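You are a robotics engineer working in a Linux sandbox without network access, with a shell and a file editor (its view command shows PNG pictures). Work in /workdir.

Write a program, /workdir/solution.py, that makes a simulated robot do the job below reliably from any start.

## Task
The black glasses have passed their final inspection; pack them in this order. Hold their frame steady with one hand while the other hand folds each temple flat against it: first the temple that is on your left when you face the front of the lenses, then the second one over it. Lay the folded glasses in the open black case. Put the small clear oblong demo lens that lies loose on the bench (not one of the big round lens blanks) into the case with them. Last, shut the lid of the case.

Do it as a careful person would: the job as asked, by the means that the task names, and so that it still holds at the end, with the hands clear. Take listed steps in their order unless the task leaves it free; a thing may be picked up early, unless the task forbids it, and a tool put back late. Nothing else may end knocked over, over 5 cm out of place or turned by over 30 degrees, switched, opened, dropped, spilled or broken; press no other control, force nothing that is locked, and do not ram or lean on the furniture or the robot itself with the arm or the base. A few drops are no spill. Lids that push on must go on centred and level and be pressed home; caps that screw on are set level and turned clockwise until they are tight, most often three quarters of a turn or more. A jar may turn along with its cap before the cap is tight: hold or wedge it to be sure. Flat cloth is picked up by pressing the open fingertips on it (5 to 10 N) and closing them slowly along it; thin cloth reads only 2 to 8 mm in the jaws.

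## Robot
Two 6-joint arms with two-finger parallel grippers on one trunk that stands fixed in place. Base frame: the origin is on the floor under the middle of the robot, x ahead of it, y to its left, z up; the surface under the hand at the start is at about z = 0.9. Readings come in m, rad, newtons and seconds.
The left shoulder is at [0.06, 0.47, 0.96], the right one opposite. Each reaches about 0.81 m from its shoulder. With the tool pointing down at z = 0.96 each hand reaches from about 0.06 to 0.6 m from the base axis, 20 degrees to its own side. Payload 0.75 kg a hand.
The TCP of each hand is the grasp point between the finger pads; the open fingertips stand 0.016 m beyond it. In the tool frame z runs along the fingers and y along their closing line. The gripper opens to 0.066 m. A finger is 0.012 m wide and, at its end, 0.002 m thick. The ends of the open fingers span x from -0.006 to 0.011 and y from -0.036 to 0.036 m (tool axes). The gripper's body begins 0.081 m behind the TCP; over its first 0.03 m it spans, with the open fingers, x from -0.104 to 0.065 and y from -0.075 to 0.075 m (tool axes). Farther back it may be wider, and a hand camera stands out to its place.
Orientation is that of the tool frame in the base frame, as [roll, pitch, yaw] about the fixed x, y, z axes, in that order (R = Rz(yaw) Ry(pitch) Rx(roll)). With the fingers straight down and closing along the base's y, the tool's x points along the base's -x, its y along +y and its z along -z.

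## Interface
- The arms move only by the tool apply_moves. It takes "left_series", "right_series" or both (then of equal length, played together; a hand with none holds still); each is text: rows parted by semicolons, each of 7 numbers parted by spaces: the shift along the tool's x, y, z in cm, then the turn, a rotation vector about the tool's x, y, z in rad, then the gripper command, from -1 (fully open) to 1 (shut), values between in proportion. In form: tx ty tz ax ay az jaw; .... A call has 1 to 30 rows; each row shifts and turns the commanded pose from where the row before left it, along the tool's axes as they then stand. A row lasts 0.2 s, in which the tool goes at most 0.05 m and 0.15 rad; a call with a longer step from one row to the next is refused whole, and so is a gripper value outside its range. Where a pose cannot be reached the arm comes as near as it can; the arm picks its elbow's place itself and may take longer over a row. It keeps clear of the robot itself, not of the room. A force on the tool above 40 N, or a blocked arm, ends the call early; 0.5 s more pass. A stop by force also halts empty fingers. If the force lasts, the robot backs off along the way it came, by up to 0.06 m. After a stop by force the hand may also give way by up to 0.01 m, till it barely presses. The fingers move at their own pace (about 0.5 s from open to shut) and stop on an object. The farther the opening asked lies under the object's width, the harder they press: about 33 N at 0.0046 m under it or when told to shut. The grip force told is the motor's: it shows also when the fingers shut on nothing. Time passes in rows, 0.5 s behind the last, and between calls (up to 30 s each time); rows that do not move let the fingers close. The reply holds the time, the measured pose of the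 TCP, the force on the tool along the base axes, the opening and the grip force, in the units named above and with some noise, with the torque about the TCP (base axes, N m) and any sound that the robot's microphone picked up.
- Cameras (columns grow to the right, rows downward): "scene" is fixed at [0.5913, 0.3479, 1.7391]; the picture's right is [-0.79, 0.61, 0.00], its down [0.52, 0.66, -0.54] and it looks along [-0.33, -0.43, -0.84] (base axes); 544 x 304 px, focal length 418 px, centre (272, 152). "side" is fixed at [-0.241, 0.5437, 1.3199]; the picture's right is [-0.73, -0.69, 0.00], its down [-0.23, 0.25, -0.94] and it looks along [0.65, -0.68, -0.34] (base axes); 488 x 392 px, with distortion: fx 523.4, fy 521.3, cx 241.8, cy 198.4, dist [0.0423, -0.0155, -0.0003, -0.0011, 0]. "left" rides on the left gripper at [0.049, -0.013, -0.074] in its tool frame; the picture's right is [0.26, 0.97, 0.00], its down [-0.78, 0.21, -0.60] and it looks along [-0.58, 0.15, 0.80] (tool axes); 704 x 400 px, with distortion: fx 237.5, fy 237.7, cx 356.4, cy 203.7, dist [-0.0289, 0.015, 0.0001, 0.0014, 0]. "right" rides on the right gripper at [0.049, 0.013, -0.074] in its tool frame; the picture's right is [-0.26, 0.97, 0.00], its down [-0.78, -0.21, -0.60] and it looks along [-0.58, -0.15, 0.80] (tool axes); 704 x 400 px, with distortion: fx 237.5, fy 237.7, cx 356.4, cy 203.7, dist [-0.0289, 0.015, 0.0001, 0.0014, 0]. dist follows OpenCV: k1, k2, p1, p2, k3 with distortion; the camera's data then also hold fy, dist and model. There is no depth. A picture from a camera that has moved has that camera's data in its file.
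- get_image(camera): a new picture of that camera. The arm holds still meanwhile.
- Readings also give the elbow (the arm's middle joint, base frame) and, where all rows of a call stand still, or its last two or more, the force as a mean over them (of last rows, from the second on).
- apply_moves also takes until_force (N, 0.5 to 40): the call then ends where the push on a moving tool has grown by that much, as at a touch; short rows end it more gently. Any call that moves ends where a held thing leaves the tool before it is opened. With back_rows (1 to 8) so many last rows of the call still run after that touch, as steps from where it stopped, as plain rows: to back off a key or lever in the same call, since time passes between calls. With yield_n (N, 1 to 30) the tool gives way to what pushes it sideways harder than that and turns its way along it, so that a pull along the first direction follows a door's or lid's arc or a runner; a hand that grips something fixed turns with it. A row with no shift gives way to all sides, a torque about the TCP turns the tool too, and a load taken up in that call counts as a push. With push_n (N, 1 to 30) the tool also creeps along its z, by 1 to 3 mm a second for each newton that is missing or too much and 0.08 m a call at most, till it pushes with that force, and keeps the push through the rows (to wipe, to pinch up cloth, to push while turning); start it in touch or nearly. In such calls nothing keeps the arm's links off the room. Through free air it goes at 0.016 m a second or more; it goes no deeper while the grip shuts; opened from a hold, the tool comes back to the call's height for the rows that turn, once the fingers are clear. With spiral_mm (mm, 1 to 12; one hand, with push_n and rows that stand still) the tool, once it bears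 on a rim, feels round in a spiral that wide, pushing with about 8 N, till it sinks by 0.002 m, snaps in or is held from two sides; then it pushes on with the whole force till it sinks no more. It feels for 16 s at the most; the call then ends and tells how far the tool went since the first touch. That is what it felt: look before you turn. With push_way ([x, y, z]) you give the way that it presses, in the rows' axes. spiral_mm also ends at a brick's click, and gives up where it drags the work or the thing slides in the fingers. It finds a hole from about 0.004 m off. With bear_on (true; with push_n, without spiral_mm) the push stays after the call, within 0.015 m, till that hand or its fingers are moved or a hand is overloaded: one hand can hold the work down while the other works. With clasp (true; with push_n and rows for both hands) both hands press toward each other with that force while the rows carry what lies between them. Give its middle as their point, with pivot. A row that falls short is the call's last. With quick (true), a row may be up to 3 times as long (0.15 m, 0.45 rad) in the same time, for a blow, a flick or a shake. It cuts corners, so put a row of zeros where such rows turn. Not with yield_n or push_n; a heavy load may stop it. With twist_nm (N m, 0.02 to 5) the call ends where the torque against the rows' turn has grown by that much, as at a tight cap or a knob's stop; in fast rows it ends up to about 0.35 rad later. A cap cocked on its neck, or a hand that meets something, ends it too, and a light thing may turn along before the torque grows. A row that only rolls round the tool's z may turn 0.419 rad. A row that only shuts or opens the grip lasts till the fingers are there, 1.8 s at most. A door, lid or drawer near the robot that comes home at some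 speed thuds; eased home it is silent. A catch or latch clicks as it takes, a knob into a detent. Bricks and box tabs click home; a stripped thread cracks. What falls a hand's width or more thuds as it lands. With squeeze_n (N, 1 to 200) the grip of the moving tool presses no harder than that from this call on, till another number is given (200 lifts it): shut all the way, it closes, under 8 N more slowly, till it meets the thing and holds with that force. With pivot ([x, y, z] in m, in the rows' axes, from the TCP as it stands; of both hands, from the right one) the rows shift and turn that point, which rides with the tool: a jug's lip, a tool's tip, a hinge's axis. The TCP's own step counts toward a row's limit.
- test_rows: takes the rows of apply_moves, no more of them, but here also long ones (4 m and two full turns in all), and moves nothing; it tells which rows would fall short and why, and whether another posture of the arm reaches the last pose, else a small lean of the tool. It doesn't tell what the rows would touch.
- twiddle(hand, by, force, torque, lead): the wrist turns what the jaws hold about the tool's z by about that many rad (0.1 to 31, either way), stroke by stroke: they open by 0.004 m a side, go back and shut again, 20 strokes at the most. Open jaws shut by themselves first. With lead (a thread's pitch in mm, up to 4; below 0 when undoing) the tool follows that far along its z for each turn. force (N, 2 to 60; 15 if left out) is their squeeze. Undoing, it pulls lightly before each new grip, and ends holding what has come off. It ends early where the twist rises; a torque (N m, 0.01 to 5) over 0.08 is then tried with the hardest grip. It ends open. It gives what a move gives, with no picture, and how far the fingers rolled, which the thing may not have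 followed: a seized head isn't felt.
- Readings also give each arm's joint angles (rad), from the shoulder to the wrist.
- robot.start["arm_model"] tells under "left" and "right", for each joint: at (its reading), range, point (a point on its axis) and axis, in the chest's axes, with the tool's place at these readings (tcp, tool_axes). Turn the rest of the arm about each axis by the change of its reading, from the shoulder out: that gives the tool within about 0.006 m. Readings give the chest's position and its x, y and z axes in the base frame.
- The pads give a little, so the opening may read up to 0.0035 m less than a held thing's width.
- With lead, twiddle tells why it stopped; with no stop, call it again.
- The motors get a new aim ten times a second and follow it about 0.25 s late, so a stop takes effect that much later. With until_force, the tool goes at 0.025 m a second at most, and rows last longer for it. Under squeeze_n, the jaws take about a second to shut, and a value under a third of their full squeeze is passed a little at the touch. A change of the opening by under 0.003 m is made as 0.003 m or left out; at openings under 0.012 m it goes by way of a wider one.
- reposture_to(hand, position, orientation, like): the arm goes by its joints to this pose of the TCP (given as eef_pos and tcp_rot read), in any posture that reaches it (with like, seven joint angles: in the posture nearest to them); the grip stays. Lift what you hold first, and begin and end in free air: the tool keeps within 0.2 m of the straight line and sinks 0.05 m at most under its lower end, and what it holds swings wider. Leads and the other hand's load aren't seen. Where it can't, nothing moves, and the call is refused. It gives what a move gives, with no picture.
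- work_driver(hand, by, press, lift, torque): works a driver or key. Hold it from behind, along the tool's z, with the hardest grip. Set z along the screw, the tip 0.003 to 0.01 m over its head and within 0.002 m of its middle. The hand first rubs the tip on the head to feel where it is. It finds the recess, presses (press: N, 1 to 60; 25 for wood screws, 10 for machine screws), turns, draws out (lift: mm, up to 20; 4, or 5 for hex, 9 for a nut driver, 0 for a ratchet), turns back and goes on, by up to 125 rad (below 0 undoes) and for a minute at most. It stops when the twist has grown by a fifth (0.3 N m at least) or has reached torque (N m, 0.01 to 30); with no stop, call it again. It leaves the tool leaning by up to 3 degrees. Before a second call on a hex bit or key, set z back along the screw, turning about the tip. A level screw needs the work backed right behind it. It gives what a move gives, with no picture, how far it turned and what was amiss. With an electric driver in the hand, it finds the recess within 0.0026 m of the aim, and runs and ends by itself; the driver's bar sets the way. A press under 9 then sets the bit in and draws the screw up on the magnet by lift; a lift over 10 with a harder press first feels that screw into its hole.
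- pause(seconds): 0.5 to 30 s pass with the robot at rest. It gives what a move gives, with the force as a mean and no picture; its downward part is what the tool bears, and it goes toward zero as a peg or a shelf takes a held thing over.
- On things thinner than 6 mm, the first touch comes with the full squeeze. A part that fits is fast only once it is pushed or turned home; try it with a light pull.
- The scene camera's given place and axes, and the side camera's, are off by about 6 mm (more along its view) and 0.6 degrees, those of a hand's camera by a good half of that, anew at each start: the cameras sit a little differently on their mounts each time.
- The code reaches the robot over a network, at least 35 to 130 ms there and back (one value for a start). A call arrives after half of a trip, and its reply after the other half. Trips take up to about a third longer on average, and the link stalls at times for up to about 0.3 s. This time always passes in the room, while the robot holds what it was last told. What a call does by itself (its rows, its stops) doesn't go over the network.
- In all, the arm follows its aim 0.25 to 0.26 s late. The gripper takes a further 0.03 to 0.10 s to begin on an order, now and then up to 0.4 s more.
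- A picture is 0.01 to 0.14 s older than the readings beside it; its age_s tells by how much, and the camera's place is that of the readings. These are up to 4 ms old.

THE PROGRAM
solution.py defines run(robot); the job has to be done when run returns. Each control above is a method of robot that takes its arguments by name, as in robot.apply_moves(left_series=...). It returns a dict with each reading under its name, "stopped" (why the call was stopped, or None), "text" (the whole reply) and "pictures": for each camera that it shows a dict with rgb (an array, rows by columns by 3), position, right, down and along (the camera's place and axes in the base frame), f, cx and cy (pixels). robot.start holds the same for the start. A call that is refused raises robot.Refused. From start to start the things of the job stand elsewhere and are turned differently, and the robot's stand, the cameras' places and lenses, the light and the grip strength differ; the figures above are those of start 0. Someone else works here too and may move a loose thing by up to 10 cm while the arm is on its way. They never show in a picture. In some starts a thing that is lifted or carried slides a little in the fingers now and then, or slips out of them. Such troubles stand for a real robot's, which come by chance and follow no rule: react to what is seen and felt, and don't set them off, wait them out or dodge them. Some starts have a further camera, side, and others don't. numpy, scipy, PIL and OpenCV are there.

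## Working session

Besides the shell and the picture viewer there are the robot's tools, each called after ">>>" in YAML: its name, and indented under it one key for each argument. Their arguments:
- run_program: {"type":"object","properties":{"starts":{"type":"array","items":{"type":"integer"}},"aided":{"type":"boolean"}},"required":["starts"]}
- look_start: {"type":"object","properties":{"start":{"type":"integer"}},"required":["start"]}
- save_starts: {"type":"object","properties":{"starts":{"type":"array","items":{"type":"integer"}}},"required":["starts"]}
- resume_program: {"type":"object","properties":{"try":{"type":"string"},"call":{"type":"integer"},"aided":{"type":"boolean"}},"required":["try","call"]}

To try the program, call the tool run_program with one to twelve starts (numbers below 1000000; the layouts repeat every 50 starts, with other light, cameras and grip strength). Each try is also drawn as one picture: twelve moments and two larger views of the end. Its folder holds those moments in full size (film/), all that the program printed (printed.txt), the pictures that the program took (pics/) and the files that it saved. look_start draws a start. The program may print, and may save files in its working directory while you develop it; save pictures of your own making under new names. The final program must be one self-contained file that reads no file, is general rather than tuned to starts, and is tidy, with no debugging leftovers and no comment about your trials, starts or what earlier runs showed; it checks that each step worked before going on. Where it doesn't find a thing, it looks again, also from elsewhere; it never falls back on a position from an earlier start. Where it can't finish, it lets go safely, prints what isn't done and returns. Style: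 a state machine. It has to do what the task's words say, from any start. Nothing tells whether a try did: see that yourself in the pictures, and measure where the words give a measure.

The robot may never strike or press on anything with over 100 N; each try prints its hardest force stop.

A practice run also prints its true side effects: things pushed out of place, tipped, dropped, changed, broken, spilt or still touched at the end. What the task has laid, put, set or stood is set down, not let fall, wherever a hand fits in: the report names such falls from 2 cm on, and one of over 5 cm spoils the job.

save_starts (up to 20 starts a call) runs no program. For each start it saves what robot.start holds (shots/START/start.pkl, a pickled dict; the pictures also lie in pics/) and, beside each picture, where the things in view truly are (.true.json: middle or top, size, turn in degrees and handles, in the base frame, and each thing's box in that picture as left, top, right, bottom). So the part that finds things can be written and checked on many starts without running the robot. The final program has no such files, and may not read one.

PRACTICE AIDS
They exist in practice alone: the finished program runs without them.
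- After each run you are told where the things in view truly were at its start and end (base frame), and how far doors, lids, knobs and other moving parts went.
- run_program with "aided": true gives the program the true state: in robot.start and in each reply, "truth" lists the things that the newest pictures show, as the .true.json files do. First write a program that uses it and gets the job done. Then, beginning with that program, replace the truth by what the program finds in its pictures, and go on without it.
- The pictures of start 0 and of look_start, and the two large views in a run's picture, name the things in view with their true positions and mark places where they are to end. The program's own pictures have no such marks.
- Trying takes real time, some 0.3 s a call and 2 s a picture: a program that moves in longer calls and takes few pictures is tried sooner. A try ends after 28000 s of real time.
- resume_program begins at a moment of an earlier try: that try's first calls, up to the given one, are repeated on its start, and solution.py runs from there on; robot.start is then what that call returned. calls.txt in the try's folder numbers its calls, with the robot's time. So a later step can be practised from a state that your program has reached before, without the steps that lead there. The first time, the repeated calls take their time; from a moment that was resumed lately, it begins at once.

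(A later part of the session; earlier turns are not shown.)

```bash
cd /workdir/dev; cat parts/p8_job.py; cat parts/p3_camera.py
```

```text
# ---------------------------------------------------------------- the job

class State(enum.Enum):
    SURVEY = enum.auto()
    TAKE_GLASSES = enum.auto()
    FOLD_FIRST = enum.auto()
    FOLD_SECOND = enum.auto()
    STOW_GLASSES = enum.auto()
    FREE_LENS = enum.auto()
    TAKE_LENS = enum.auto()
    STOW_LENS = enum.auto()
    CHECK_CASE = enum.auto()
    RAISE_LID = enum.auto()
    SHUT_LID = enum.auto()
    RIGHT_CASE = enum.auto()
    SET_DOWN = enum.auto()
    RECOVER = enum.auto()
    LOOK_AGAIN = enum.auto()
    FINISH = enum.auto()
    DONE = enum.auto()


class Job:
    """The state machine. Each state is a method that does its step and returns the next state."""

    # How often a state may be entered before the job is given up; 12 for any other.
    VISITS = {State.SURVEY: 2, State.SHUT_LID: 5, State.LOOK_AGAIN: 5, State.RECOVER: 30}

    def __init__(self, robot):
        self.troubles = (Setback, robot.Refused, ValueError)  # a fit to useless pictures raises the last
        self.body = Body(robot)
        self.hands = Hands(self.body)
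        self.errand = None   # what the latest thing was taken for
        self.station = None  # where the glasses are being held for folding
        self.drags = 0

    @property
    def plan(self):
        return self.hands.plan

    def run(self):
        state, visits = State.SURVEY, collections.Counter()
        while state is not State.DONE:
            visits[state] += 1
            if visits[state] > self.VISITS.get(state, 12):
                state = State.FINISH
            try:
                state = getattr(self, state.name.lower())()
            except self.troubles as trouble:
                print(f"{state.name}: {trouble}")
                state = State.LOOK_AGAIN if isinstance(trouble, Blocked) else State.RECOVER

    def next_step(self):
        """The state that follows from how things stand."""
        plan = self.plan
        case = plan.things[Case]
        due = next((kind for kind in (Glasses, Lens) if kind not in plan.packed), None)
        for load in plan.held.values():
            spot = self.errand.spot
            if case.tipped or type(load) is not due or spot and (load.ready or not spot.ready):
                return State.SET_DOWN
            if not load.ready:
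                return State.FOLD_SECOND if load.folded(LEFT_TEMPLE) else State.FOLD_FIRST
            return State.STOW_GLASSES if due is Glasses else State.STOW_LENS
        if case.tipped:
            return State.RIGHT_CASE
        if not self.hands.checked:
            return State.CHECK_CASE
        if due is Glasses:
            return State.TAKE_GLASSES
        if due is Lens:
            return State.FREE_LENS if plan.case_gap(plan.things[Lens]) < 0.015 else State.TAKE_LENS
        if self.hands.shut:
            return State.FINISH
        return State.RAISE_LID if case.angles[0] > rad(92) else State.SHUT_LID

    def survey(self):
        self.hands.survey()
        return State.RECOVER if self.plan.missing else self.next_step()

    def take(self, kind):
        self.errand, self.station = self.plan.errand(self.plan.things[kind]), None
        self.hands.pick(self.errand.arm, kind, self.errand.grip)
        return self.next_step()

    def take_glasses(self):
        return self.take(Glasses)

    def take_lens(self):
        return self.take(Lens)

    def free_lens(self):
        """Draw out a lens that lies right by the case or under its lid, where a grip would knock the case."""
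        drag = self.plan.drag(self.plan.things[Lens]) if self.drags < 4 else None
        if drag is None:
            return State.TAKE_LENS
        self.drags += 1
        self.hands.drag(*drag)
        return self.next_step()

    def set_down(self):
        arm = self.errand.arm
        self.hands.park(self.body.other(arm))
        self.hands.set_down(arm, self.plan.free_spot(arm, self.errand.spot))
        return self.next_step()

    def fold(self, temple):
        """Fold a temple where the last one went well, or else at a new station."""
        holder, plan = self.errand.arm, self.plan
        station, self.station = self.station, None
        if station is None:
            station = plan.station(holder, plan.held[holder])[0]
            if station is None:
                return State.SET_DOWN
            self.hands.park(self.body.other(holder))
            self.hands.travel(holder, holder.solve(station @ inverse(plan.held[holder].pose)))
        if self.hands.refit_load(holder, self.body.look(holder)):
            raise Setback("the glasses have slid in the fingers")
        plan.handicap(holder, station, 1)
        self.hands.fold(holder, temple)
        plan.handicap(holder, station, -1)
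        self.station = station
        return self.next_step()

    def fold_first(self):
        return self.fold(LEFT_TEMPLE)

    def fold_second(self):
        return self.fold(RIGHT_TEMPLE)

    def stow(self):
        """Lay the load in the case, or down again if the grip does not suit the case."""
        arm, plan = self.errand.arm, self.plan
        if Glasses not in plan.packed and plan.stowage(arm, plan.held[arm], -0.004)[0] is not None:
            self.hands.refit_load(arm, self.hands.inspect(arm, Case, 2)[-1])
        berth = plan.stowage(arm, plan.held[arm], -0.004)[0]
        if berth is None:
            return State.SET_DOWN
        self.hands.stow(arm, *berth)
        return self.next_step()

    stow_glasses = stow_lens = stow

    def check_case(self):
        self.hands.check_packed(self.errand.arm)
        return self.next_step()

    def right_case(self):
        """Bring a case that has tipped onto its lid back onto its bottom."""
        self.hands.push(self.plan.rim_sweep)
        self.plan.note(self.plan.things[Case].standing(Case.OPEN))
        self.hands.measure_lid()
        return self.next_step()

    def raise_lid(self):
        """Turn the lid past upright in the fingers: a push on it as it lies back would only shove the case."""
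        now = self.plan.things[Case].angles[0]
        goals = [(rad(76), 0.0), (rad(82), 0.0), (rad(88), 0.0), (rad(88), 0.025)]
        goals += [(now - stroke, 0.0) for stroke in rad([35, 20, 13, 8]) if now - stroke > rad(88)]
        turning = self.plan.lid_turn(goals)
        if turning is None:
            if now < rad(102 if self.plan.room.margin > 0.001 else 112):
                return State.SHUT_LID
            raise Blocked("there is no clear grip on the lid")
        self.hands.turn_lid(*turning)
        self.hands.measure_lid()
        return self.next_step()

    def shut_lid(self):
        self.hands.push(self.plan.lid_sweep)
        self.plan.lid_pushes += 1
        self.hands.measure_lid()
        return self.next_step()

    def recover(self):
        """Get the hands clear, find what has gone from its place, and go on from there."""
        hands = self.hands
        if self.plan is None:
            return State.SURVEY
        if hands.vain_searches >= 4:
            return State.FINISH
        for arm in self.body.arms[::-1]:
            hands.draw_back(arm)
        for arm in list(self.plan.held):
            hands.refit_load(arm, self.body.look(arm))
        for kind in (Case, Glasses, Lens):
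            if kind in self.plan.missing:
                hands.find(kind)
        return self.next_step()

    def look_again(self):
        """Map the bench round the things from close by, and make do with a narrower margin."""
        room = self.plan.room
        room.margin = max(room.margin - 0.004, 0.0)
        looks = {kind: self.hands.look_round(self.hands.nearest(thing.middle()), thing.points(), 3)
                 for kind, thing in self.plan.things.items() if kind not in self.plan.packed}
        for views in looks.values():
            room.carve(views)
        room.leave_out(self.plan.things.values())
        for kind, views in looks.items():
            if views:
                self.hands.track(kind, views)
        return State.RECOVER

    def finish(self):
        """Let go of what is still held, take the hands away, and say what is left undone."""
        undone = self.undone()
        for arm, step in itertools.product(self.body.arms[::-1] if self.plan else (), (self.let_go, self.hands.park)):
            try:
                step(arm)
            except self.troubles as trouble:
                print(f"FINISH: {trouble}")
        for kind in self.hands.unsure:
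            print(f"Not made sure of: the {kind.NAME} did not show clearly in the case.")
        if undone:
            print("Not done: " + ", ".join(undone) + ".")
        elif not self.hands.unsure:
            print("The glasses and the lens are packed, and the case is shut.")
        return State.DONE

    def let_go(self, arm):
        if arm in self.plan.held:
            self.hands.set_down(arm, self.plan.free_spot(arm))

    def undone(self):
        packed = self.plan.packed if self.plan else ()
        steps = {"folding and packing the glasses": Glasses in packed, "packing the demo lens": Lens in packed,
                 "shutting the lid": self.hands.shut}
        return [step for step, done in steps.items() if not done]


def run(robot):
    Job(robot).run()


# ---------------------------------------------------------------- pictures

# Convex parts of a finger, as seen from the hand's camera: x, y beyond its inner tip, z.
FINGER_PARTS = [
    np.array([[-0.003, 0, TIP], [0.008, 0, TIP], [0.008, 0.002, TIP], [-0.003, 0.002, TIP],
              [-0.028, 0.003, -0.04], [0.019, 0.003, -0.04], [0.019, 0.024, -0.04], [-0.028, 0.024, -0.04]]),
    np.array([[x, y, z] for y in (0.003, 0.027) for x, z in
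              ((-0.028, -0.04), (0.018, -0.037), (0.026, -0.046), (0.027, -0.056), (0.018, -0.072),
               (-0.036, -0.072))])]


def camera_pose(picture):
    u, _, v = np.linalg.svd(np.column_stack([picture["right"], picture["down"], picture["along"]]))
    return frame(u @ v, picture["position"])


def sample(image, pixels):
    """Values of a float image at fractional pixels; NaN outside it."""
    flat = pixels.reshape(-1, 2).astype(np.float32)
    padded = np.pad(flat, ((0, 256 - len(flat) % 256), (0, 0))).reshape(-1, 256, 2)
    values = cv2.remap(image, padded, None, cv2.INTER_LINEAR, borderValue=np.nan)
    return values.ravel()[:len(flat)].reshape(pixels.shape[:-1])


def fixed(pixels):
    """Pixels in the fixed-point form that OpenCV draws with shift=3."""
    return np.round(np.clip(pixels, -4000, 4000) * 8).astype(np.int32)


class View:
    """A hand camera's picture, with the pose that it was truly taken from."""

    def __init__(self, picture, arm, other):
        self.rgb = np.ascontiguousarray(picture["rgb"][..., :3])
        self.focal = np.array([picture["f"], picture.get("fy", picture["f"])])
        self.centre = np.array([picture["cx"], picture["cy"]])
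        self.bend = np.array(picture.get("dist", np.zeros(5)), float)
        self.arm, self.read, self.width = arm, arm.read, arm.width
        self.other = (other, other.read, other.width)
        self.place()

    def place(self):
        """Set the pose from the arm's calibration, and mark what the two hands hide."""
        self.tool = self.arm.forward(self.read + self.arm.zero)
        self.pose = self.tool @ self.arm.mount
        hidden = np.zeros(self.rgb.shape[:2], np.uint8)
        for part, side in itertools.product(FINGER_PARTS, (-1, 1)):
            corners = carry(self.tool, (part + [0, self.width / 2, 0]) * [1, side, 1])
            cv2.fillConvexPoly(hidden, cv2.convexHull(fixed(self.project(corners))), 1, shift=3)
        other, read, width = self.other
        balls = other.balls(read + other.zero, width)
        centres = carry(inverse(self.pose), balls[:, :3])
        coarse = np.mgrid[2:hidden.shape[0]:4, 2:hidden.shape[1]:4][::-1]
        nearest = self.rays(coarse.reshape(2, -1).T) @ centres.T
        struck = ((nearest > 0) & ((centres ** 2).sum(1) - nearest ** 2 < balls[:, 3] ** 2)).any(1)
        hidden |= cv2.resize(struck.reshape(coarse.shape[1:]).astype(np.uint8), hidden.shape[::-1])
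        self.hidden = cv2.dilate(hidden, np.ones((5, 5), np.uint8)) > 0
        self.brightness = np.percentile(green(self)[~self.hidden], 80)
        self.layers = {}

    def from_frame(self, pose):
        """The same view, with its place told in another frame."""
        twin = copy.copy(self)
        twin.pose = inverse(pose) @ self.pose
        return twin

    def depth(self, points):
        return (points - self.pose[:3, 3]) @ self.pose[:3, 2]

    def project(self, points, pose=None):
        pose = self.pose if pose is None else pose
        seen = (points - pose[:3, 3]) @ pose[:3, :3]
        flat = seen[..., :2] / np.maximum(seen[..., 2:], 1e-3)
        x, y = flat[..., 0], flat[..., 1]
        r = np.minimum(x * x + y * y, 3.5)
        k1, k2, p1, p2, k3 = self.bend
        gain = 1 + r * (k1 + r * (k2 + r * k3))
        tangential = np.clip([2 * p1 * x * y + p2 * (r + 2 * x * x), p1 * (r + 2 * y * y) + 2 * p2 * x * y], -0.1, 0.1)
        return np.stack([x * gain + tangential[0], y * gain + tangential[1]], -1) * self.focal + self.centre

    def rays(self, pixels):
        """Unit directions of pixels, in the camera's axes."""
        lens = np.array([[self.focal[0], 0, self.centre[0]], [0, self.focal[1], self.centre[1]], [0, 0, 1]])
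        flat = cv2.undistortPoints(np.reshape(pixels, (-1, 1, 2)).astype(float), lens, self.bend)[:, 0]
        return unit(np.column_stack([flat, np.ones(len(flat))]))

    def layer(self, cue):
        """The picture filtered by a cue, NaN where the hands hide it."""
        if cue not in self.layers:
            self.layers[cue] = np.where(self.hidden, np.nan, cue(self)).astype(np.float32)
        return self.layers[cue]

    def sees(self, points):
        return np.isfinite(sample(self.layer(green), self.project(points))) & (self.depth(points) > 0.02)


# ---------------------------------------------------------------- self-calibration

# Spread of the joints' zeros, the camera's place and the camera's turn, for one arm.
CALIBRATION_SPREAD = np.r_[rad([0.9, 0.4, 0.4, 2.5, 2.5, 2.5]), [0.004] * 3, rad([0.4] * 3)]


def features(view):
    grey = cv2.cvtColor(view.rgb, cv2.COLOR_RGB2GRAY)
    allowed = 1 - cv2.dilate(view.hidden.astype(np.uint8), np.ones((15, 15), np.uint8))
    sift = cv2.SIFT_create(contrastThreshold=0.012, enable_precise_upscale=True)
    points, looks = sift.detectAndCompute((255 * (grey / 255) ** 0.7).astype(np.uint8), allowed)
    if len(points) < 2:
        return np.zeros((0, 3)), np.zeros((0, 128))
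    return view.rays([point.pt for point in points]), np.sqrt(looks / looks.sum(1, keepdims=True))


def matches(views):
    """Rows of (view, view, ray, ray) for the features that two views share."""
    found = [features(view) for view in views]
    rows = [np.zeros((0, 8))]
    for (i, (rays_i, looks_i)), (j, (rays_j, looks_j)) in itertools.combinations(enumerate(found), 2):
        if len(rays_i) and len(rays_j):
            unlike = np.sqrt(np.maximum(0, 2 - 2 * looks_i @ looks_j.T))
            best, two = unlike.argmin(1), np.sort(unlike, 1)[:, :2]
            keep = (two[:, 0] < 0.8 * two[:, 1]) & (unlike.argmin(0)[best] == np.arange(len(best)))
            rows.append(np.column_stack([np.tile([i, j], (keep.sum(), 1)), rays_i[keep], rays_j[best[keep]]]))
    return np.vstack(rows)


def fingertips(views):
    """Pixels of the two open fingers' outermost corners: the fingers stay dark in all views."""
    view = views[0]
    lightest = np.max([v.rgb[..., 1] for v in views], 0).astype(np.float32)
    lightest = cv2.resize(lightest, None, fx=4, fy=4, interpolation=cv2.INTER_LINEAR)
    tips = []
    for side in (-1, 1):
        corner = np.array([0.008, side * (view.width / 2 + 0.0003), TIP])
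        u, v = np.round(view.project(corner, view.arm.told_mount) * 4).astype(int)
        left, top = u - 240, max(v - 200, 0)
        patch = lightest[top:v + 320, left:u + 240]
        dark = patch < (np.percentile(patch, 5) + np.percentile(patch, 80)) / 2
        _, labels, stats, _ = cv2.connectedComponentsWithStats(dark.astype(np.uint8))
        rows, columns = np.nonzero(labels == 1 + stats[1:, cv2.CC_STAT_AREA].argmax())
        k = np.argmin(rows + 0.7 * side * columns)
        tips.append((corner, (np.array([columns[k] + left, rows[k] + top]) + 0.5) / 4 - 0.5))
    return tips


def calibrate(arms, views):
    """Find the joints' true zeros and the cameras' true mounts; returns how many matches agree."""
    tips = {arm: [view for view in views if view.arm is arm and view.width > WIDEST - 0.003] for arm in arms}
    tips = {arm: (group[0], fingertips(group)) for arm, group in tips.items()}
    shared = matches(views)
    pairs = shared[:, :2].astype(int)

    def split(guess):
        return {arm: (part[:6], arm.told_mount @ frame(turn(part[9:]), part[6:9]))
                for arm, part in zip(arms, guess.reshape(2, 12))}

    def misfit(guess):
        parts = split(guess)
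        poses = np.array([v.arm.forward(v.read + parts[v.arm][0]) @ parts[v.arm][1] for v in views])
        a = np.einsum("nij,nj->ni", poses[pairs[:, 0], :3, :3], shared[:, 2:5])
        b = np.einsum("nij,nj->ni", poses[pairs[:, 1], :3, :3], shared[:, 5:8])
        base = poses[pairs[:, 1], :3, 3] - poses[pairs[:, 0], :3, 3]
        across_a, across_b = np.cross(base, a), np.cross(base, b)
        skew = (across_a * b).sum(1) / np.sqrt((across_a ** 2 + across_b ** 2).sum(1) + 1e-12)
        off = [view.project(corner, parts[arm][1]) - pixel
               for arm, (view, corners) in tips.items() for corner, pixel in corners]
        return np.concatenate([skew * views[0].focal[0], *off])

    guess, spread = np.zeros(24), np.tile(CALIBRATION_SPREAD, 2)
    for scale in (14, 10, 7, 5, 3.5, 2.5, 1.7, 1.2, 0.9, 0.7, 0.6, 0.6, 0.6):
        error = misfit(guess)
        slopes = np.array([(misfit(guess + 1e-5 * axis) - error) / 1e-5 for axis in np.eye(24)])
        weight = 1 / (1.5 * scale * (1 + (error / scale) ** 2)) ** 2
        weight[len(pairs):] = 1 / 0.6 ** 2
        guess -= np.linalg.solve((slopes * weight) @ slopes.T + np.diag(spread ** -2),
                                 (slopes * weight) @ error + guess / spread ** 2)
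    for arm, (zero, mount) in split(guess).items():
        arm.zero, arm.mount = zero, mount
    for view in views:
        view.place()
    return int((np.abs(misfit(guess)[:len(pairs)]) < 1).sum())


def green(view):
    return view.rgb[..., 1]
```

```bash
cd /workdir/runs; ls -d */ | wc -l; ls */log.pkl | wc -l; ls 04[0-9]*/log.pkl 05*/log.pkl | tr '\n' ' '; grep -n "def ground_gap" -A14 ../dev/parts/*.py; cat ../dev/spy.py
```

```text
242
220
040_start153/log.pkl 040_start154/log.pkl 040_start155/log.pkl 040_start156/log.pkl 040_start157/log.pkl 040_start158/log.pkl 040_start159/log.pkl 040_start160/log.pkl 040_start161/log.pkl 040_start162/log.pkl 040_start163/log.pkl 040_start164/log.pkl 041_start165/log.pkl 041_start166/log.pkl 041_start167/log.pkl 041_start168/log.pkl 041_start169/log.pkl 041_start170/log.pkl 041_start171/log.pkl 041_start172/log.pkl 041_start173/log.pkl 041_start174/log.pkl 041_start175/log.pkl 041_start176/log.pkl 042_start165/log.pkl 042_start177/log.pkl 042_start178/log.pkl 042_start179/log.pkl 042_start180/log.pkl 042_start181/log.pkl 042_start182/log.pkl 042_start183/log.pkl 042_start184/log.pkl 042_start215/log.pkl 043_start187/log.pkl 043_start189/log.pkl 043_start210/log.pkl 043_start213/log.pkl 043_start214/log.pkl 043_start221/log.pkl 043_start232/log.pkl 043_start233/log.pkl 043_start234/log.pkl 043_start265/log.pkl 046_start1191/log.pkl 047_start1191/log.pkl 048_start1191/log.pkl 049_start1191/log.pkl 050_start1191/log.pkl 051_start3002/log.pkl 051_start3007/log.pkl 051_start3012/log.pkl 051_start3019/log.pkl 051_start3025/log.pkl 051_start3031/log.pkl 051_start3044/log.pkl 051_start3048/log.pkl ../dev/parts/p4_room.py:18:def ground_gap(points, things):
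../dev/parts/p4_room.py-19-    """How far each point is from the nearest of some things, seen from above."""
../dev/parts/p4_room.py-20-    outlines = np.vstack([np.full((1, 3), 9.0)] + [thing.points() for thing in things])
../dev/parts/p4_room.py-21-    return cKDTree(outlines[:, :2]).query(points[..., :2])[0]
../dev/parts/p4_room.py-22-
../dev/parts/p4_room.py-23-
../dev/parts/p4_room.py-24-class Room:
../dev/parts/p4_room.py-25-    """A height map: space is free where a camera has looked through it at the bare bench."""
../dev/parts/p4_room.py-26-
../dev/parts/p4_room.py-27-    CELL, TALL = 0.01, 0.32
../dev/parts/p4_room.py-28-    MARGIN = 0.012  # how far the hands stay from what is on the map, as long as that leaves them a way
../dev/parts/p4_room.py-29-    XS, YS = np.arange(0.05, 0.85, CELL), np.arange(-0.7, 0.7, CELL)
../dev/parts/p4_room.py-30-
../dev/parts/p4_room.py-31-    def __init__(self, views):
../dev/parts/p4_room.py-32-        self.plan = floor_plan(self.XS, self.YS, BENCH)


# ======== dev harness
import pickle as _pk, traceback as _tb, time as _time, builtins as _bi
np.set_printoptions(precision=4,suppress=True,linewidth=200)
NAMES=('glasses','left temple','right temple','demo lens','glasses case','black case lid')
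class Spy:
    def __init__(s,robot):
        s._r=robot;s.start=robot.start;s.Refused=robot.Refused;s.n=0;s.truth={};s.log=[];s.t=0;s._see(robot.start)
    def _see(s,r):
        for t in r.get('truth',[]): s.truth[t['name']]=t
        s.t=r.get('time_s',s.t);s.last=r
    def __getattr__(s,name):
        f=getattr(s._r,name)
        def call(**k):
            r=f(**k);s.n+=1;s._see(r)
            if 'heard' in r.get('text','') : D(r['text'][r['text'].find('heard'):][:80].split('\n')[0])
            if r.get('stopped'): D('STOPPED',r['stopped'])
            s.log.append((s.n,name,k,{a:b for a,b in r.items() if a not in('pictures','truth')},{n:t for n,t in s.truth.items() if n in NAMES}))
            return r
        return call
SPY=None;VIEWS=[];TRACE=[];EXTRA={};FITS=[]
def D(*a): TRACE.append('%4d %4.0f '%(SPY.n,SPY.t)+' '.join(map(str,a)))
def print(*a): D('PRINT',*a);_bi.print(*a)
def tell(t):
    return '%s %s rot %s ang %s sup %.2f/%d'%(type(t).__name__,(t.pose[:3,3]*1e3).round(1),np.degrees(Rotation.from_matrix(t.pose[:3,:3]).as_euler('xyz')).round(1),np.degrees(t.angles).round(1),t.support,t.probes)
def tru():
    T=SPY.truth;o=[]
    for n in NAMES:
        if n in T: o.append('%s %s'%(n[0],T[n]['now']) if 'temple' in n or 'lid' in n else '%s %s y%s t%s'%(n[-4:],(np.array(T[n]['centre'])*1e3).round().astype(int),T[n]['yaw'],T[n]['tilt']))
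    return ' '.join(o)
_vi=View.__init__
def _vinit(s,picture,arm,other):
    _vi(s,picture,arm,other)
    if SPY: s.n=SPY.n;VIEWS.append(dict(n=SPY.n,side=arm.side,read=arm.read,width=arm.width,oread=other.read,owidth=other.width,pic={k:v for k,v in picture.items() if k!='rgb'},truth=SPY.log[-1][4] if SPY.log else {}))
View.__init__=_vinit
def _after(cls,name,fn):
    f=getattr(cls,name)
    def g(*a,**k):
        r=f(*a,**k);fn(r,*a,**k);return r
    setattr(cls,name,g)
def _keep(tag,t,views): FITS.append((SPY.n,tag,type(t).__name__,t.pose,t.angles,[v.n for v in views],t.support,t.probes))
def _track(r,s,kind,views): D('  track',tell(r),'newest %.2f/%d'%(lambda t:(t.support,t.probes))(r.placed(r.pose).judge(views[-1:])));_keep('track',r,views)
_after(Hands,'track',_track)
def _load(r,s,arm,v):
    t=s.plan.held[arm];t=t.placed(t.pose).judge([v.from_frame(v.tool)]);_keep('load',t,[v]);T=SPY.truth.get(t.NAME)
    D('  load',tell(t),'w %.4f'%arm.width,'' if not T else 'err %s tilt %s/%.0f'%(((s.plan.in_hand(arm).pose[:3,3]-T['centre'])*1e3).round(),T['tilt'],np.degrees(np.arccos(s.plan.in_hand(arm).pose[2,2]))))
_after(Hands,'refit_load',_load)
_after(Hands,'temple_angle',lambda r,s,h,t:D('  temple',tell(s.plan.held[h]),'|',tru()))
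_after(Hands,'measure_lid',lambda r,s,**k:D('  lid',tell(s.plan.things[Case])))
_after(Hands,'survey',lambda r,s:[D('  found',tell(t)) for t in list(s.plan.things.values())+list(s.plan.missing.values())]+[D('  edge',s.plan.room.edge)])
_after(Hands,'found',lambda r,s,t:D('  found',tell(t)))
_after(Hands,'check_packed',lambda r,s,a:[D('  packed',tell(s.plan.packed[k])[:-11],'%.2f'%s.plan.things[k].support) for k in s.plan.packed])
_after(Hands,'grasp',lambda r,s,arm,g:D('  grasp',arm.side,'%.4f'%arm.width))
_lose=Hands.lose
def _l(s,t,why): D('  lose',tell(t),why);_lose(s,t,why)
Hands.lose=_l
def _snap(job): _pk.dump(_Dump(job),open('state_%d.pkl'%SPY.n,'wb'))
class _P(_pk.Pickler):
    def reducer_override(s,o):
        if isinstance(o,type) and globals().get(o.__name__) is o: return str,('@'+o.__name__,)
        return NotImplemented
def _Dump(job):
    h=job.hands;p=h.plan;side=lambda a:a.side;th=lambda t:(type(t).__name__,t.pose,t.angles)
    d=dict(arms=[dict(a.__dict__) for a in job.body.arms],truth=SPY.truth,n=SPY.n)
    if p: d.update(shade={a.side:v for a,v in p.room.shade.items()},room={k:v for k,v in p.room.__dict__.items() if k in('height','edge','carved','margin')},things=[th(t) for t in p.things.values()],held={a.side:th(t) for a,t in p.held.items()},packed=[k.__name__ for k in p.packed],
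        grips={a.side:tuple(g) for a,g in p.grips.items()},exits={a.side:e for a,e in h.exits.items()},missing=[th(t) for t in p.missing.values()],errand=job.errand and (job.errand[0].side,job.errand[1] and tuple(job.errand[1]),job.errand[2] and th(job.errand[2])))
    return d
def _G(g): return Grip(*g[:4],g[4] if isinstance(g[4],tuple) else (g[4]-.0035,g[4]+.0035))
def restore(d,robot):
    job=Job.__new__(Job);job.station=None;job.drags=0;job.troubles=(Setback,getattr(robot,'Refused',Setback),ValueError);b=job.body=Body.__new__(Body);b.robot=robot;b.clicked=False
    b.left,b.right=b.arms=Arm.__new__(Arm),Arm.__new__(Arm)
    for a,x in zip(b.arms,d['arms']): a.__dict__.update(x)
    A=dict(left=b.left,right=b.right);th=lambda t:globals()[t[0]](t[1],t[2]);h=job.hands=Hands(b);h.lifted={Glasses,Lens}
    room=Room.__new__(Room);room.plan=floor_plan(Room.XS,Room.YS,BENCH);room.margin=.012;room.carved=d['room']['height'];room.shade={A[a]:v for a,v in d.get('shade',{}).items()};room.__dict__.update(d['room']);room.leave_out([])
    p=h.plan=Planner(b,room);p.things={type(t):t for t in map(th,d['things'])};p.held={A[a]:th(t) for a,t in d['held'].items()};[p.note_packed(p.things[globals()[k]]) for k in d['packed'] if Case in p.things]
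    p.grips={A[a]:_G(g) for a,g in d['grips'].items()};h.exits={A[a]:e for a,e in d['exits'].items()};p.missing={type(t):t for t in map(th,d['missing'])}
    e=d['errand'];job.errand=Errand(A[e[0]],e[1] and _G(e[1]),e[2] and th(e[2])) if e else Errand(b.left,None,None)
    return job
for _s in State:
    if _s is not State.DONE:
        def _w(name=_s.name,f=getattr(Job,_s.name.lower())):
            def g(job):
                if SPY: D(name,'cpu %.0f'%_time.process_time(),'|',tru());_snap(job)
                return f(job)
            return g
        setattr(Job,_s.name.lower(),_w())
RESUME=None
def run(robot):
    global SPY
    SPY=Spy(robot);t=_time.time()
    try:
        if RESUME:
            d=_pk.load(open('/workdir/runs/%s/state_%d.pkl'%RESUME,'rb'));job=restore(d,SPY);SPY.n=d['n'];SPY.truth.update(d['truth']);Job.survey=lambda j:State.RECOVER
        else: job=Job(SPY)
        job.run()
    except Exception: D(_tb.format_exc());raise
    finally:
        st={k:v for k,v in robot.start.items() if k!='pictures'};st['pictures']={c:{k:v for k,v in p.items() if k!='rgb'} for c,p in robot.start.get('pictures',{}).items()}
        _pk.dump(dict(start=st,views=VIEWS,log=SPY.log,extra=EXTRA,fits=FITS),open('log.pkl','wb'))
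        D('END real %.0f s, cpu %.0f s'%(_time.time()-t,_time.process_time()),'|',tru());open('trace.txt','w').write('\n'.join(TRACE)+'\n')

def _lt(r,s,goals):
    if r: g,(a,sh)=r;D('  lidgrip goal %.0f shift %.3f phi %.0f cant %.0f'%(np.degrees(a),sh,np.degrees(np.arctan2(g.pose[2,2],g.pose[1,2])),np.degrees(np.arcsin(g.pose[0,2]))))
_after(Planner,'lid_turn',_lt)
_after(Planner,'errand',lambda e,s,t:D('  errand',e.arm.side,'lean %.0f'%np.degrees(np.arccos(-e.grip.pose[2,2])),tell(e.spot) if e.spot else ''))
_after(Hands,'sight_load',lambda o,s,h,t:D('  sight off',((carry(o,s.plan.in_hand(h).pose[:3,3])-s.plan.in_hand(h).pose[:3,3])*1e3).round(),np.degrees(turn_of(o)).round(),np.degrees(s.plan.held[h].angles).round(1)))
_settle=Body.settle;_send=Body.send;STR=[]
def _s2(s,aims,rest=0,**o):
    _send(s,aims,rest,**o)
    if STR: STR.append(STR[0].strain)
def _s1(s,arm,joints,within):
    STR[:]=[arm,arm.strain]
    try: _settle(s,arm,joints,within)
    finally:
        EXTRA.setdefault('strain',[]).append((SPY.n,STR[1:],apart(arm.pose,arm.forward(joints))[0]))
        if max(STR[1:])>.007: D('  strain',(np.array(STR[1:])*1e3).round(),'off %.1f'%(1e3*apart(arm.pose,arm.forward(joints))[0]))
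        STR[:]=[]
Body.send=_s2;Body.settle=_s1
_after(Planner,'drag',lambda r,s,l:r and D('  drag',r[1].side,'lean %.0f'%np.degrees(np.arccos(-r[2][2,2])),'at',(carry(r[2],TIPS)*1e3).round(),'shift',(r[0]*1e3).round()))
_after(Hands,'bear_down',lambda r,s,a,p,pr:D('  bear depth %.1f'%(1e3*(p[2,3]-r[2,3])),'F %.1f'%a.upthrust,'tips',(carry(a.pose,TIPS)*1e3).round(1),'|',tru()))
_after(Hands,'drag',lambda r,s,*a:D('  dragged',tell(s.plan.things[Lens])))
```

```bash
cd /workdir/dev; cat parts/p6_planner.py
```

```text
# ---------------------------------------------------------------- where the hands go

AMPLE = 0.012  # slack beyond which one way is as good as another
SAG = 0.01     # a hand may hang this far below its path
LEFT_TEMPLE, RIGHT_TEMPLE = 0, 1
FOLDED = Glasses.FOLDED
SWEEP = rad([-15, 15, 45, 70, 95])  # angles that the folding fingers go through
Grip = collections.namedtuple("Grip", "pose opening squeezes press widths")
Errand = collections.namedtuple("Errand", "arm grip spot")  # with a spot, the thing is only to be moved there


def at_tips(axes, point):
    """The tool's pose that has these axes and puts the fingertips at a point."""
    return frame(axes, point - axes @ TIPS)


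def frame_grips(any_way=False):
    """Pinches on one lens of the glasses; unless any way will do, the camera has the temples in view."""
    for lean, side, flip in itertools.product(rad([0, 12, -12, 24, -24, 34, -34]), (-1, 1), (-1, 1)):
        if any_way or flip == side:
            axes = rz(side * rad(5)) @ ry(lean) @ rz(np.pi * (flip < 0)) @ DOWN
            tips = [side * 0.035, -0.0012, 0.012] + 0.01 * axes[:, 2]
            yield Grip(at_tips(axes, tips), 0.034, [200], 0.0, (0.0035, 0.0105))


def lens_grips(any_way=False):
    """Grips on the lens's edge; along it, unless any way will do.

    The fingertips press on the bench and shut gently, so that they do not ride up over the lens.
    """
    for lean, quarter in itertools.product(rad([0, 10, -10, 20, -20, 30, -30]), range(4)):
        # The more a finger leans, the nearer to its lower corner it has to meet the thin lens.
        tips = [-0.0085 * np.clip(lean / rad(22), -1, 1), 0, 0.0067 * np.sin(abs(lean)) - 0.0022]
        pose = frame(rz(quarter * np.pi / 2)) @ at_tips(ry(lean) @ DOWN, tips)
        if quarter % 2:
            yield Grip(pose, WIDEST, [7, 14], 0.0035, (0.0475, 0.0545))
        elif any_way:
            yield Grip(pose, 0.052, [7, 14], 0.0035, (0.0275, 0.0345))


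def lens_touches():
    """In the lens's frame: shut fingertips that lean every way, with their lower edge on top of it."""
    places = [(0, 0), (0.008, 0), (-0.008, 0), (0.015, 0), (-0.015, 0), (0, 0.007), (0, -0.007)]
    for place, lean, bearing, quarter in itertools.product(
            places, rad([15, 30, 45]), rad(np.arange(0, 360, 45)), range(4)):
        leant = rz(bearing) @ ry(lean)
        tips = [*place, 0.003] - leant[:, 0] * (0.002 if quarter % 2 else 0.0055)
        yield at_tips(leant @ rz(quarter * np.pi / 2) @ DOWN, tips)


def grips_on(thing, any_way=False):
    return (frame_grips if type(thing) is Glasses else lens_grips)(any_way)


def temple_push(temple, angle, slant):
    """In the glasses' frame: shut fingertips against the outer side of a temple at this angle."""
    side = 1 if temple == RIGHT_TEMPLE else -1
    tips = Glasses.HINGE * [side, 1, 1] + rz(side * angle) @ [side * 0.008, 0.085, 0]
    return at_tips(rz(-side * slant[0]) @ rx(-slant[1]) @ rz(np.pi / 2) @ DOWN, tips)


def lid_grips():
    """In the lid's frame: pinches on the wall at its free edge, with one finger slanting down to its floor."""
    for slant, cant, roll in itertools.product(
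            rad([45, 24, 14, 90]), rad([0, 15, -15, 27, -27, 36, -36]), (0, np.pi)):
        across, along = rx(slant) @ UP, rx(slant) @ [0, 1, 0]
        width = np.array([0, -0.001, 0.014]) @ across
        depth = 0.012 / np.sin(slant) - 0.005 * abs(cant)
        tips = [0, -0.03, Case.HINGE[2]] + depth * along + width / 2 * across
        pose = at_tips(rx(np.pi / 2 + slant) @ ry(cant) @ rz(roll) @ DOWN, tips)
        yield Grip(pose, 0.034, [15], 0.0, (0.0015, 0.019))


def lid_push(case, angle, axes):
    """Shut fingertips on the lid's back at this angle; as it turns, they slide a little toward its hinge."""
    out, back = (np.interp(angle, rad([0, 35, 70]), mm) / 1000 for mm in ([51, 53, 60], [19, 22, 26]))
    return case.pose @ at_tips(axes, Case.HINGE + rx(-angle) @ [0, -out, back])


class Space:
    """What an arm has to keep clear of. Fingers and load may touch the bench and the work, if there is any."""

    def __init__(self, arm, room, width, other, things, work=(), load=None):
        self.arm, self.room, self.width, self.other, self.at_work = arm, room, width, other, len(work) > 0
        far = [np.full((1, 3), 9.0)]
        self.aside = cKDTree(np.vstack(far + [thing.points() + rise * UP for thing in things for rise in (0, SAG)]))
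        self.all = cKDTree(np.vstack([self.aside.data] + [thing.points() for thing in work]))
        self.load = np.zeros((0, 3)) if load is None else load.points()[::3]

    def slack(self, joints):
        """By how much the arm at these joint angles could be off without harm."""
        reach = 0.15 * leeway(joints)
        if reach < 0:
            return reach
        balls = self.arm.balls(joints, self.width)
        load = np.column_stack([carry(self.arm.forward(joints), self.load), np.full(len(self.load), 0.003)])
        ends, rest = np.vstack([load, balls[:FINGERS]]), balls[FINGERS:]
        conceded = 0.75 * (Room.MARGIN - self.room.margin)
        wary = rest if self.at_work else np.vstack([ends, rest])
        return min(reach,
                   (wary[:, 2] - wary[:, 3]).min() - BENCH,
                   self.room.clearance(wary).min(),
                   self.room.clearance(ends).min() + 0.032,
                   gap(wary, self.other) - 0.015,
                   gap(ends, self.other[FINGERS:]) - 0.01,
                   (self.all.query(rest[:, :3])[0] - rest[:, 3]).min() - 0.004,
                   (self.aside.query(ends[:, :3])[0] - ends[:, 3]).min() + conceded)

    def finger_room(self, pose):
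        """How far the fingers are from all things, the work included."""
        fingers = self.arm.balls(self.arm.solve(pose), self.width)[:FINGERS]
        return (self.all.query(fingers[:, :3])[0] - fingers[:, 3]).min()

    def least(self, path, bound=-0.01):
        """The least slack along a path of joint angles; it gives up once that is under a bound."""
        least = AMPLE
        for joints in path:
            least = min(least, self.slack(joints))
            if least <= bound:
                break
        return least

    def along(self, poses, bound=-0.01, step=0.04):
        """The least slack on straight lines through poses."""
        way = poses[:1] + [pose for a, b in zip(poses, poses[1:]) for pose in straight(a, b, step, 0.3)]
        path = self.arm.trace(way)
        reach = 0.15 * min(map(leeway, path))
        return reach if reach <= bound else self.least(path, bound)

    def detours(self, start, goal):
        """Places to go by: none at first, then higher and higher ones, then any."""
        yield []
        for rise in (0.025, 0.05, 0.08, 0.12):
            over = [self.arm.solve(self.arm.in_reach(shifted(self.arm.forward(end), rise * UP)))
                    for end in (start, goal)]
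            yield from (over[:1], over[1:], over)
        chance = np.random.default_rng(0)
        for scale in np.linspace(0.1, 0.6, 150):
            aside = scale * chance.normal([0, -0.7, 0.3, 0, 0, 0], [0.7, 0.5, 0.7, 0.7, 0.7, 1])
            yield [start + (goal - start) * t + aside for t in np.sort(chance.uniform(size=2))]

    def route(self, goal):
        """A clear path of joint angles from where the arm is."""
        start = self.arm.joints
        enough = min(AMPLE, self.slack(start), self.slack(goal)) - 0.002

        def options():
            for vias in self.detours(start, goal):
                yield [joints for a, b in zip([start] + vias, vias + [goal]) for joints in self.arm.swing(a, b)]

        return choose(options(), self.least, f"way for the {self.arm.side} arm", enough, min(enough, 0) - 0.006)


def rate(options, slack, enough=AMPLE, least=0.0):
    """The first option with enough slack, or else the one with the most over the least; and its slack."""
    found = None, -1.0
    for option in options:
        value = slack(option, least)
        if value >= enough:
            return option, AMPLE
        if value > least:
            found, least = (option, value), value
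    return found


def choose(options, slack, what, enough=AMPLE, least=0.0):
    found = rate(options, slack, enough, least)[0]
    if found is None:
        raise Blocked(f"there is no clear {what}")
    return found


class Planner:
    """Knows where the things are, and works out grips and poses that keep clear of everything else."""

    def __init__(self, body, room):
        self.body, self.room = body, room
        self.things = {}   # by kind: what lies on the bench or in the case
        self.held = {}     # by arm: what it holds, in the tool's frame
        self.grips = {}    # by arm: its latest grip
        self.packed = {}   # by kind: what lies in the case, in the case's frame
        self.missing = {}  # by kind: how a thing lay before it went from its place
        self.attempts = collections.Counter()  # by arm and pose: what has been tried in vain
        self.lid_pushes = 0

    def note(self, thing):
        """Take a new measurement; what lies in the case goes with it."""
        self.things[type(thing)] = thing
        if type(thing) is Case:
            self.things.update({kind: inside.placed(thing.pose @ inside.pose) for kind, inside in self.packed.items()})

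    def note_packed(self, thing):
        self.note(thing)
        self.packed[type(thing)] = thing.placed(inverse(self.things[Case].pose) @ thing.pose)

    def in_case(self, thing):
        return type(thing) is not Case and Case in self.things and thing.ready and self.things[Case].holds(thing)

    def handicap(self, arm, pose, more=0):
        """The slack that counts against a grip or a berth for the attempts made with it."""
        key = arm, pose.round(3).tobytes()
        self.attempts[key] += more
        return 0.005 * self.attempts[key]

    def space(self, arm, width, work=(), load=None, without=(), other=None):
        """The arm's space, with some things taken as work and some kinds left out."""
        partner = self.body.other(arm)
        things = list(self.things.values())
        if Case in self.missing:
            things.append(self.missing[Case])
        if other is None:
            other = partner.balls(partner.joints, partner.width)
            if partner in self.held:
                things.append(self.in_hand(partner))
        left_out = {type(thing) for thing in [*work, load]} | set(without)
        return Space(arm, self.room, width, other, [thing for thing in things if type(thing) not in left_out],
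                     work, load)

    def in_hand(self, arm):
        return self.held[arm].placed(arm.pose @ self.held[arm].pose)

    def home(self, arm):
        return arm.solve(frame(DOWN, [0.24, np.sign(arm.shoulder[1]) * 0.36, BENCH + 0.19]))

    def aside(self, arm):
        """The other arm's balls as it waits for this one to do its work."""
        partner = self.body.other(arm)
        return partner.balls(self.home(partner), WIDEST)

    @staticmethod
    def way_in(arm, pose, drop=None):
        """Two stops before a pose, and the pose. The last stretch is a drop, or else along the fingers."""
        low = arm.in_reach(backed(pose, 0.03) if drop is None else shifted(pose, drop * UP))
        return [arm.in_reach(backed(low, 0.05)), low, pose]

    def viewpoints(self, arm, points, count):
        """Joint angles from which the hand's camera has these points in clear view, from different sides."""
        space = self.space(arm, WIDEST, load=self.held.get(arm))
        target, options = points.mean(0), []
        lowest = BENCH + (0.145 if Case in self.missing else 0.11)
        for bearing, tilt, roll, distance in itertools.product(
                rad(np.arange(0, 360, 45)), rad([12, 35]), rad(np.arange(0, 360, 45)), (0.2, 0.26)):
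            axes = rz(bearing) @ ry(tilt) @ rz(roll) @ DOWN
            camera = target - distance * axes @ unit(np.array([-0.24, 0, 1]))
            pose = frame(axes, camera - axes @ arm.mount[:3, 3])
            joints = arm.solve(pose)
            if pose[2, 3] > lowest and leeway(joints) > 0.1 and camera[2] - target[2] > 0.7 * distance:
                _, down, ahead = carry(inverse(pose @ arm.mount), points).T
                hidden = np.mean(np.abs(down / ahead + 0.5) > 0.33)  # out of the strip above the fingers
                beyond_edge = arm in self.held and pose[0, 3] < self.room.edge + 0.04
                options.append((joints, camera, hidden + beyond_edge))
        last, cameras = arm.joints, []
        for _ in range(count):
            options.sort(key=lambda option: np.abs(option[0] - last).sum() + 6 * option[2])
            for joints, camera, _ in options:
                if all(norm(camera - used) > 0.08 for used in cameras) and space.slack(joints) > AMPLE:
                    last = joints
                    cameras.append(camera)
                    yield joints
                    break

    # ---- taking things up and passing them on

    def grip_slack(self, arm, thing, grip, bound):
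        way = self.way_in(arm, thing.pose @ grip.pose)
        if min(leeway(arm.solve(pose)) for pose in way) < 0:
            return -1.0
        space = self.space(arm, grip.opening, [thing], other=self.aside(arm))
        return space.along(way, bound) - self.handicap(arm, grip.pose)

    def lift(self, arm):
        """The stops on the way up for a thing just taken: it is first drawn out from under what overhangs it."""
        space = self.space(arm, arm.width, [self.in_hand(arm)], self.held[arm])
        asides = [shifted(arm.pose, rz(bearing) @ [far, 0, 0.006])
                  for far, bearing in itertools.product((0.015, 0.03, 0.05), rad(np.arange(0, 360, 45)))]
        ways = (self.way_in(arm, pose)[::-1] for pose in [arm.pose] + asides)
        enough = min(space.slack(arm.joints), 0.008) - 0.002
        return rate(ways, lambda way, bound: space.along([arm.pose] + way, bound, 0.006), enough, -1.0)[0][:2]

    def packing_grips(self, arm, thing):
        """The grips in which a hand could have a thing folded and then stow it, each with its slack."""
        rated = []
        for grip in grips_on(thing):
            load = thing.placed(inverse(grip.pose))
            slack = self.stowage(arm, load)[1]
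            if slack > 0 and not thing.ready:
                slack = min(slack, self.station(arm, load)[1])
            if slack > 0:
                rated.append((Errand(arm, grip, None), slack))
        return rated

    def fetch(self, thing, rated, least=0.0):
        """The best of these rated errands for a thing as it lies, and its slack."""
        def slack(option, bound):
            errand, most = option
            return most if most <= bound else min(most, self.grip_slack(errand.arm, thing, errand.grip, bound))

        option, value = rate(rated, slack, AMPLE * 2 / 3, least)
        return (option[0], min(option[1], value)) if option else (None, value)

    def spots(self, thing):
        """Free places for a thing between the arms."""
        others = [other for other in self.things.values() if type(other) is not type(thing)]
        shape = thing.lying(np.eye(3), BENCH)
        for x, y, yaw in itertools.product(self.room.edge + np.arange(0.04, 0.24, 0.02),
                                           np.arange(-0.2, 0.21, 0.02), rad(np.arange(0, 360, 20))):
            spot = shape.placed(frame(rz(yaw), [x, y, 0]) @ shape.pose)
            points = spot.points()[::2]
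            if self.room.bears(points) and ground_gap(points, others).min() > 0.025:
                yield spot

    def relay(self, thing, takes, thens):
        """The errand, from the first rated ones, that leaves a thing where one of the second ones fits it."""
        def bother(spot):
            stretch = max(norm(spot.pose[:3, 3] - arm.shoulder) for arm in self.body.arms)
            inside = min(spot.points()[:, 0].min() - self.room.edge, 0.05)
            return stretch - inside + 0.01 * apart(spot.pose, thing.pose)[1]

        takes = [take for take in takes if take[1] > 0]
        most = min(max((slack for _, slack in rated), default=0.0) for rated in (takes, thens))
        found, least = None, 0.0
        for spot in sorted(self.spots(thing), key=bother) if most > 0 else ():
            then = self.fetch(spot, thens, least)[1]
            if then > least:
                errand, slack = self.fetch(spot, takes, least)
                if errand:
                    found, least = errand._replace(spot=spot), min(slack, then)
                if least >= most - 0.002:
                    break
        return found, least - 0.002

    def errands(self, thing):
        """Rated ways to take a thing: to pack it at once, to move it first, or to fold it and then move it."""
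        def takes(any_way):
            return [(Errand(arm, grip, None), self.grip_slack(arm, thing, grip, 0.0))
                    for arm in self.body.arms[::-1] for grip in grips_on(thing, any_way)]

        thens = []
        for arm in self.body.arms:
            thens.append(self.packing_grips(arm, thing))
            yield self.fetch(thing, thens[-1])
        for then in thens:
            yield self.relay(thing, takes(any_way=True), then)
        if not thing.ready:
            folded = thing.bent(FOLDED)
            holds = [(errand, min(slack, self.station(errand.arm, thing.placed(inverse(errand.grip.pose)))[1]))
                     for errand, slack in takes(any_way=False) if slack > 0]
            for arm in self.body.arms:
                yield self.relay(folded, holds, self.packing_grips(arm, folded))

    def errand(self, thing):
        return choose(self.errands(thing), lambda rated, _: rated[1], f"way to take the {thing.NAME}", AMPLE / 2)[0]

    def free_spot(self, arm, wanted=None):
        """Where an arm can set its load down: at the wanted spot, or else near it."""
        load = self.held[arm]
        near = (wanted or self.in_hand(arm)).middle()

        def spots():
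            yield from [load.placed(wanted.pose)] if wanted else []
            yield from sorted(self.spots(load), key=lambda spot: norm(spot.middle() - near))

        def slack(spot, bound):
            space = self.space(arm, self.grips[arm].opening, [spot], other=self.aside(arm))
            way = self.way_in(arm, spot.pose @ inverse(load.pose))
            return space.along(way, bound) - self.handicap(arm, spot.pose)

        return choose(spots(), slack, f"spot for the {load.NAME}", 0.0, -0.005)

    # ---- drawing the lens out from beside the case

    def case_gap(self, lens):
        return ground_gap(lens.points(), [self.things[Case]]).min()

    def escapes(self, lens):
        """The shifts that take the lens away from the case and onto open bench, the shortest first."""
        case = self.things[Case]
        shell = carry(case.pose, case.shell(Case.BASE[-1:]))
        away = unit((lens.middle() - shell[np.argmin(norm(shell - lens.middle(), axis=1))]) * [1, 1, 0])
        for far, veer in itertools.product(np.arange(0.03, 0.16, 0.02), rad([0, 30, -30, 60, -60, 85, -85])):
            shift = far * rz(veer) @ away
            moved = lens.placed(shifted(lens.pose, shift))
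            if self.room.bears(moved.points()) and self.case_gap(moved) > 0.03:
                yield shift

    def drag(self, lens):
        """A shift that draws the lens out, with the arm and its touch on the lens; None if there is no way."""
        spaces = {arm: self.space(arm, 0.0, [lens], other=self.aside(arm)) for arm in self.body.arms}
        touches = [(arm, touch) for touch, arm in itertools.product(lens_touches(), spaces)
                   if spaces[arm].slack(arm.solve(lens.pose @ touch)) > 0]
        options = [(shift, *touch) for shift in itertools.islice(self.escapes(lens), 8) for touch in touches]

        def lead(option):
            """Fingertips ahead of the domed lens's middle tend to slide off it."""
            shift, _, touch = option
            return max(round(100 * (carry(lens.pose @ touch, TIPS) - lens.middle()) @ unit(shift)), 0)

        def slack(option, bound):
            shift, arm, touch = option
            end = shifted(lens.pose @ touch, shift)
            way = self.way_in(arm, lens.pose @ touch) + [end, arm.in_reach(backed(end, 0.03))]
            return spaces[arm].along(way, bound, 0.02) - self.handicap(arm, touch)

        return rate(sorted(options, key=lead), slack, AMPLE / 3)[0]

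    # ---- folding

    def slant(self, holder, joints, load, temple, least=0.0):
        """How the free hand is best slanted to fold a temple of what the other holds, and its slack."""
        pose = holder.forward(joints) @ load.pose
        done = Glasses(pose, FOLDED * [1, temple == RIGHT_TEMPLE])
        space = self.space(self.body.other(holder), 0.0, [done], other=holder.balls(joints, 0.007))

        def slack(slant, bound):
            poses = [pose @ temple_push(temple, angle, slant) for angle in SWEEP]
            return space.along([backed(poses[0], 0.05), *poses, shifted(poses[-1], 0.04 * pose[:3, 1])], bound)

        return rate(itertools.product(rad([22, 32, 12]), rad([82, 70])), slack, AMPLE / 3, least)

    def station(self, holder, load):
        """The pose at which an arm best holds the glasses up for the other one, and the slack."""
        spaces = [self.space(holder, 0.007, load=load.bent(FOLDED * share), other=self.aside(holder))
                  for share in (0, 0.5, 1)]
        side = np.sign(holder.shoulder[1])

        def slack(pose, bound):
            joints = holder.solve(pose @ inverse(load.pose))
            least = min(space.slack(joints) for space in spaces)
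            for temple in (LEFT_TEMPLE, RIGHT_TEMPLE):
                if least > bound:
                    least = min(least, self.slant(holder, joints, load, temple, bound)[1])
            return least - self.handicap(holder, pose)

        poses = (frame(rz(np.pi / 2 + side * yaw) @ rx(rad(38)), [self.room.edge + x, side * y, BENCH + z])
                 for z, x, y, yaw in itertools.product((0.05, 0.07, 0.1, 0.13), (0.09, 0.06), (0.02, -0.02, 0.06),
                                                       rad([65, 50, 80, 35])))
        return rate(poses, slack, AMPLE * 2 / 3)

    # ---- packing

    def berths(self, load):
        """Where a thing may lie in the case, in the case's frame, and the drop that leads there."""
        if type(load) is Glasses:
            for tilt, side in itertools.product(rad([0, 8, -8, 15, -15]), (1, -1)):
                stood = load.bent(FOLDED).lying(rz(np.pi * (side < 0)) @ rx(tilt), Case.FLOOR)
                yield shifted(stood.pose, [0, -0.011 * side, 0]), 0.04
            return
        under = carry(inverse(self.things[Case].pose), self.things[Glasses].points())
        under = under[np.abs(under[:, 0]) < 0.04]
        tops = {y: under[np.abs(under[:, 1] - y) < 0.02, 2].max(initial=Case.FLOOR)
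                for y in (0.0, 0.006, -0.006, 0.012, -0.012)}
        y = min(tops, key=lambda y: round(tops[y] / 0.01))
        for tilt, side in itertools.product(rad([0, 10, -10, 20, -20]), (1, -1)):
            yield frame(rz(np.pi * (side < 0)) @ rx(tilt), [0, y, tops[y] + 0.011]), 0.035

    def stowage(self, arm, load, least=0.0):
        """The best berth for what an arm holds, with its drop, and the slack."""
        case = self.things[Case]
        glasses = type(load) is Glasses
        space = self.space(arm, 0.018 if glasses else WIDEST, [case] if glasses else [case, self.things[Glasses]],
                           load.bent(FOLDED) if glasses else load, without=self.packed, other=self.aside(arm))

        def slack(berth, bound):
            way = self.way_in(arm, case.pose @ berth[0] @ inverse(load.pose), berth[1])
            beside = space.finger_room(way[-1]) + (0.006 if glasses else -0.002)
            return beside if beside <= bound else min(beside, space.along(way, bound)) - self.handicap(arm, berth[0])

        return rate(self.berths(load), slack, AMPLE * 2 / 3, least)

    # ---- the lid

    def lid_turn(self, goals):
        """A grip on the lid and the first goal that it reaches: an angle, and a shift of the case."""
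        arm, case = self.body.left, self.things[Case]
        space = self.space(arm, 0.034, [case], without=self.packed, other=self.aside(arm))
        for least, goal in itertools.product((0.004, 0.0), goals):
            frames = case.lid_frames(case.standing(*goal), 5)

            def slack(grip, bound):
                poses = [lid @ grip.pose for lid in frames]
                way = self.way_in(arm, poses[0]) + poses[1:] + [arm.in_reach(backed(poses[-1], 0.045))]
                return space.along(way, bound) - self.handicap(arm, grip.pose)

            grip = rate(lid_grips(), slack, least=least)[0]
            if grip is not None:
                return grip, goal
        return None

    def lid_sweep(self, axes):
        """The poses that push the lid over: down behind it, and then along its arc, a little farther each time."""
        case = self.things[Case]
        start = max(case.angles[0], rad(10))
        poses = [lid_push(case, angle, axes) for angle in np.linspace(start, rad(3 - 3 * self.lid_pushes), 10)]
        behind = shifted(poses[0], case.pose[:3, :3] @ rx(-start) @ [0, 0, 0.016])
        return self.way_in(self.body.left, behind, 0.04) + poses

    def rim_sweep(self, axes):
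        """The poses that right a tipped case: down behind its raised front rim, and then along the rim's arc."""
        case = self.things[Case]
        stood = case.standing(Case.OPEN).pose
        rim = [carry(between(case.pose, stood, share), [0, -0.022, Case.HINGE[2]]) for share in np.linspace(0, 1, 8)]
        poses = [at_tips(stood[:3, :3] @ axes, point - 0.012 * UP) for point in rim]
        return self.way_in(self.body.left, shifted(poses[0], 0.012 * stood[:3, 1]), 0.035) + poses

    def push_axes(self, sweep):
        """The tool's axes, in the case's frame, for a sweep with the shut fingers."""
        arm = self.body.left
        space = self.space(arm, 0.0, [self.things[Case]], without=self.packed, other=self.aside(arm))
        options = (rx(lean) @ ry(cant) @ rz(roll) @ DOWN for lean, cant, roll in itertools.product(
            rad([0, -12, 10, 20, -22, 30]), rad([0, 20, -20, 35, -35]), rad([0, 180, 90, 270])))
        return choose(options, lambda axes, bound: space.along(sweep(axes), bound), "way to push on the case")
```

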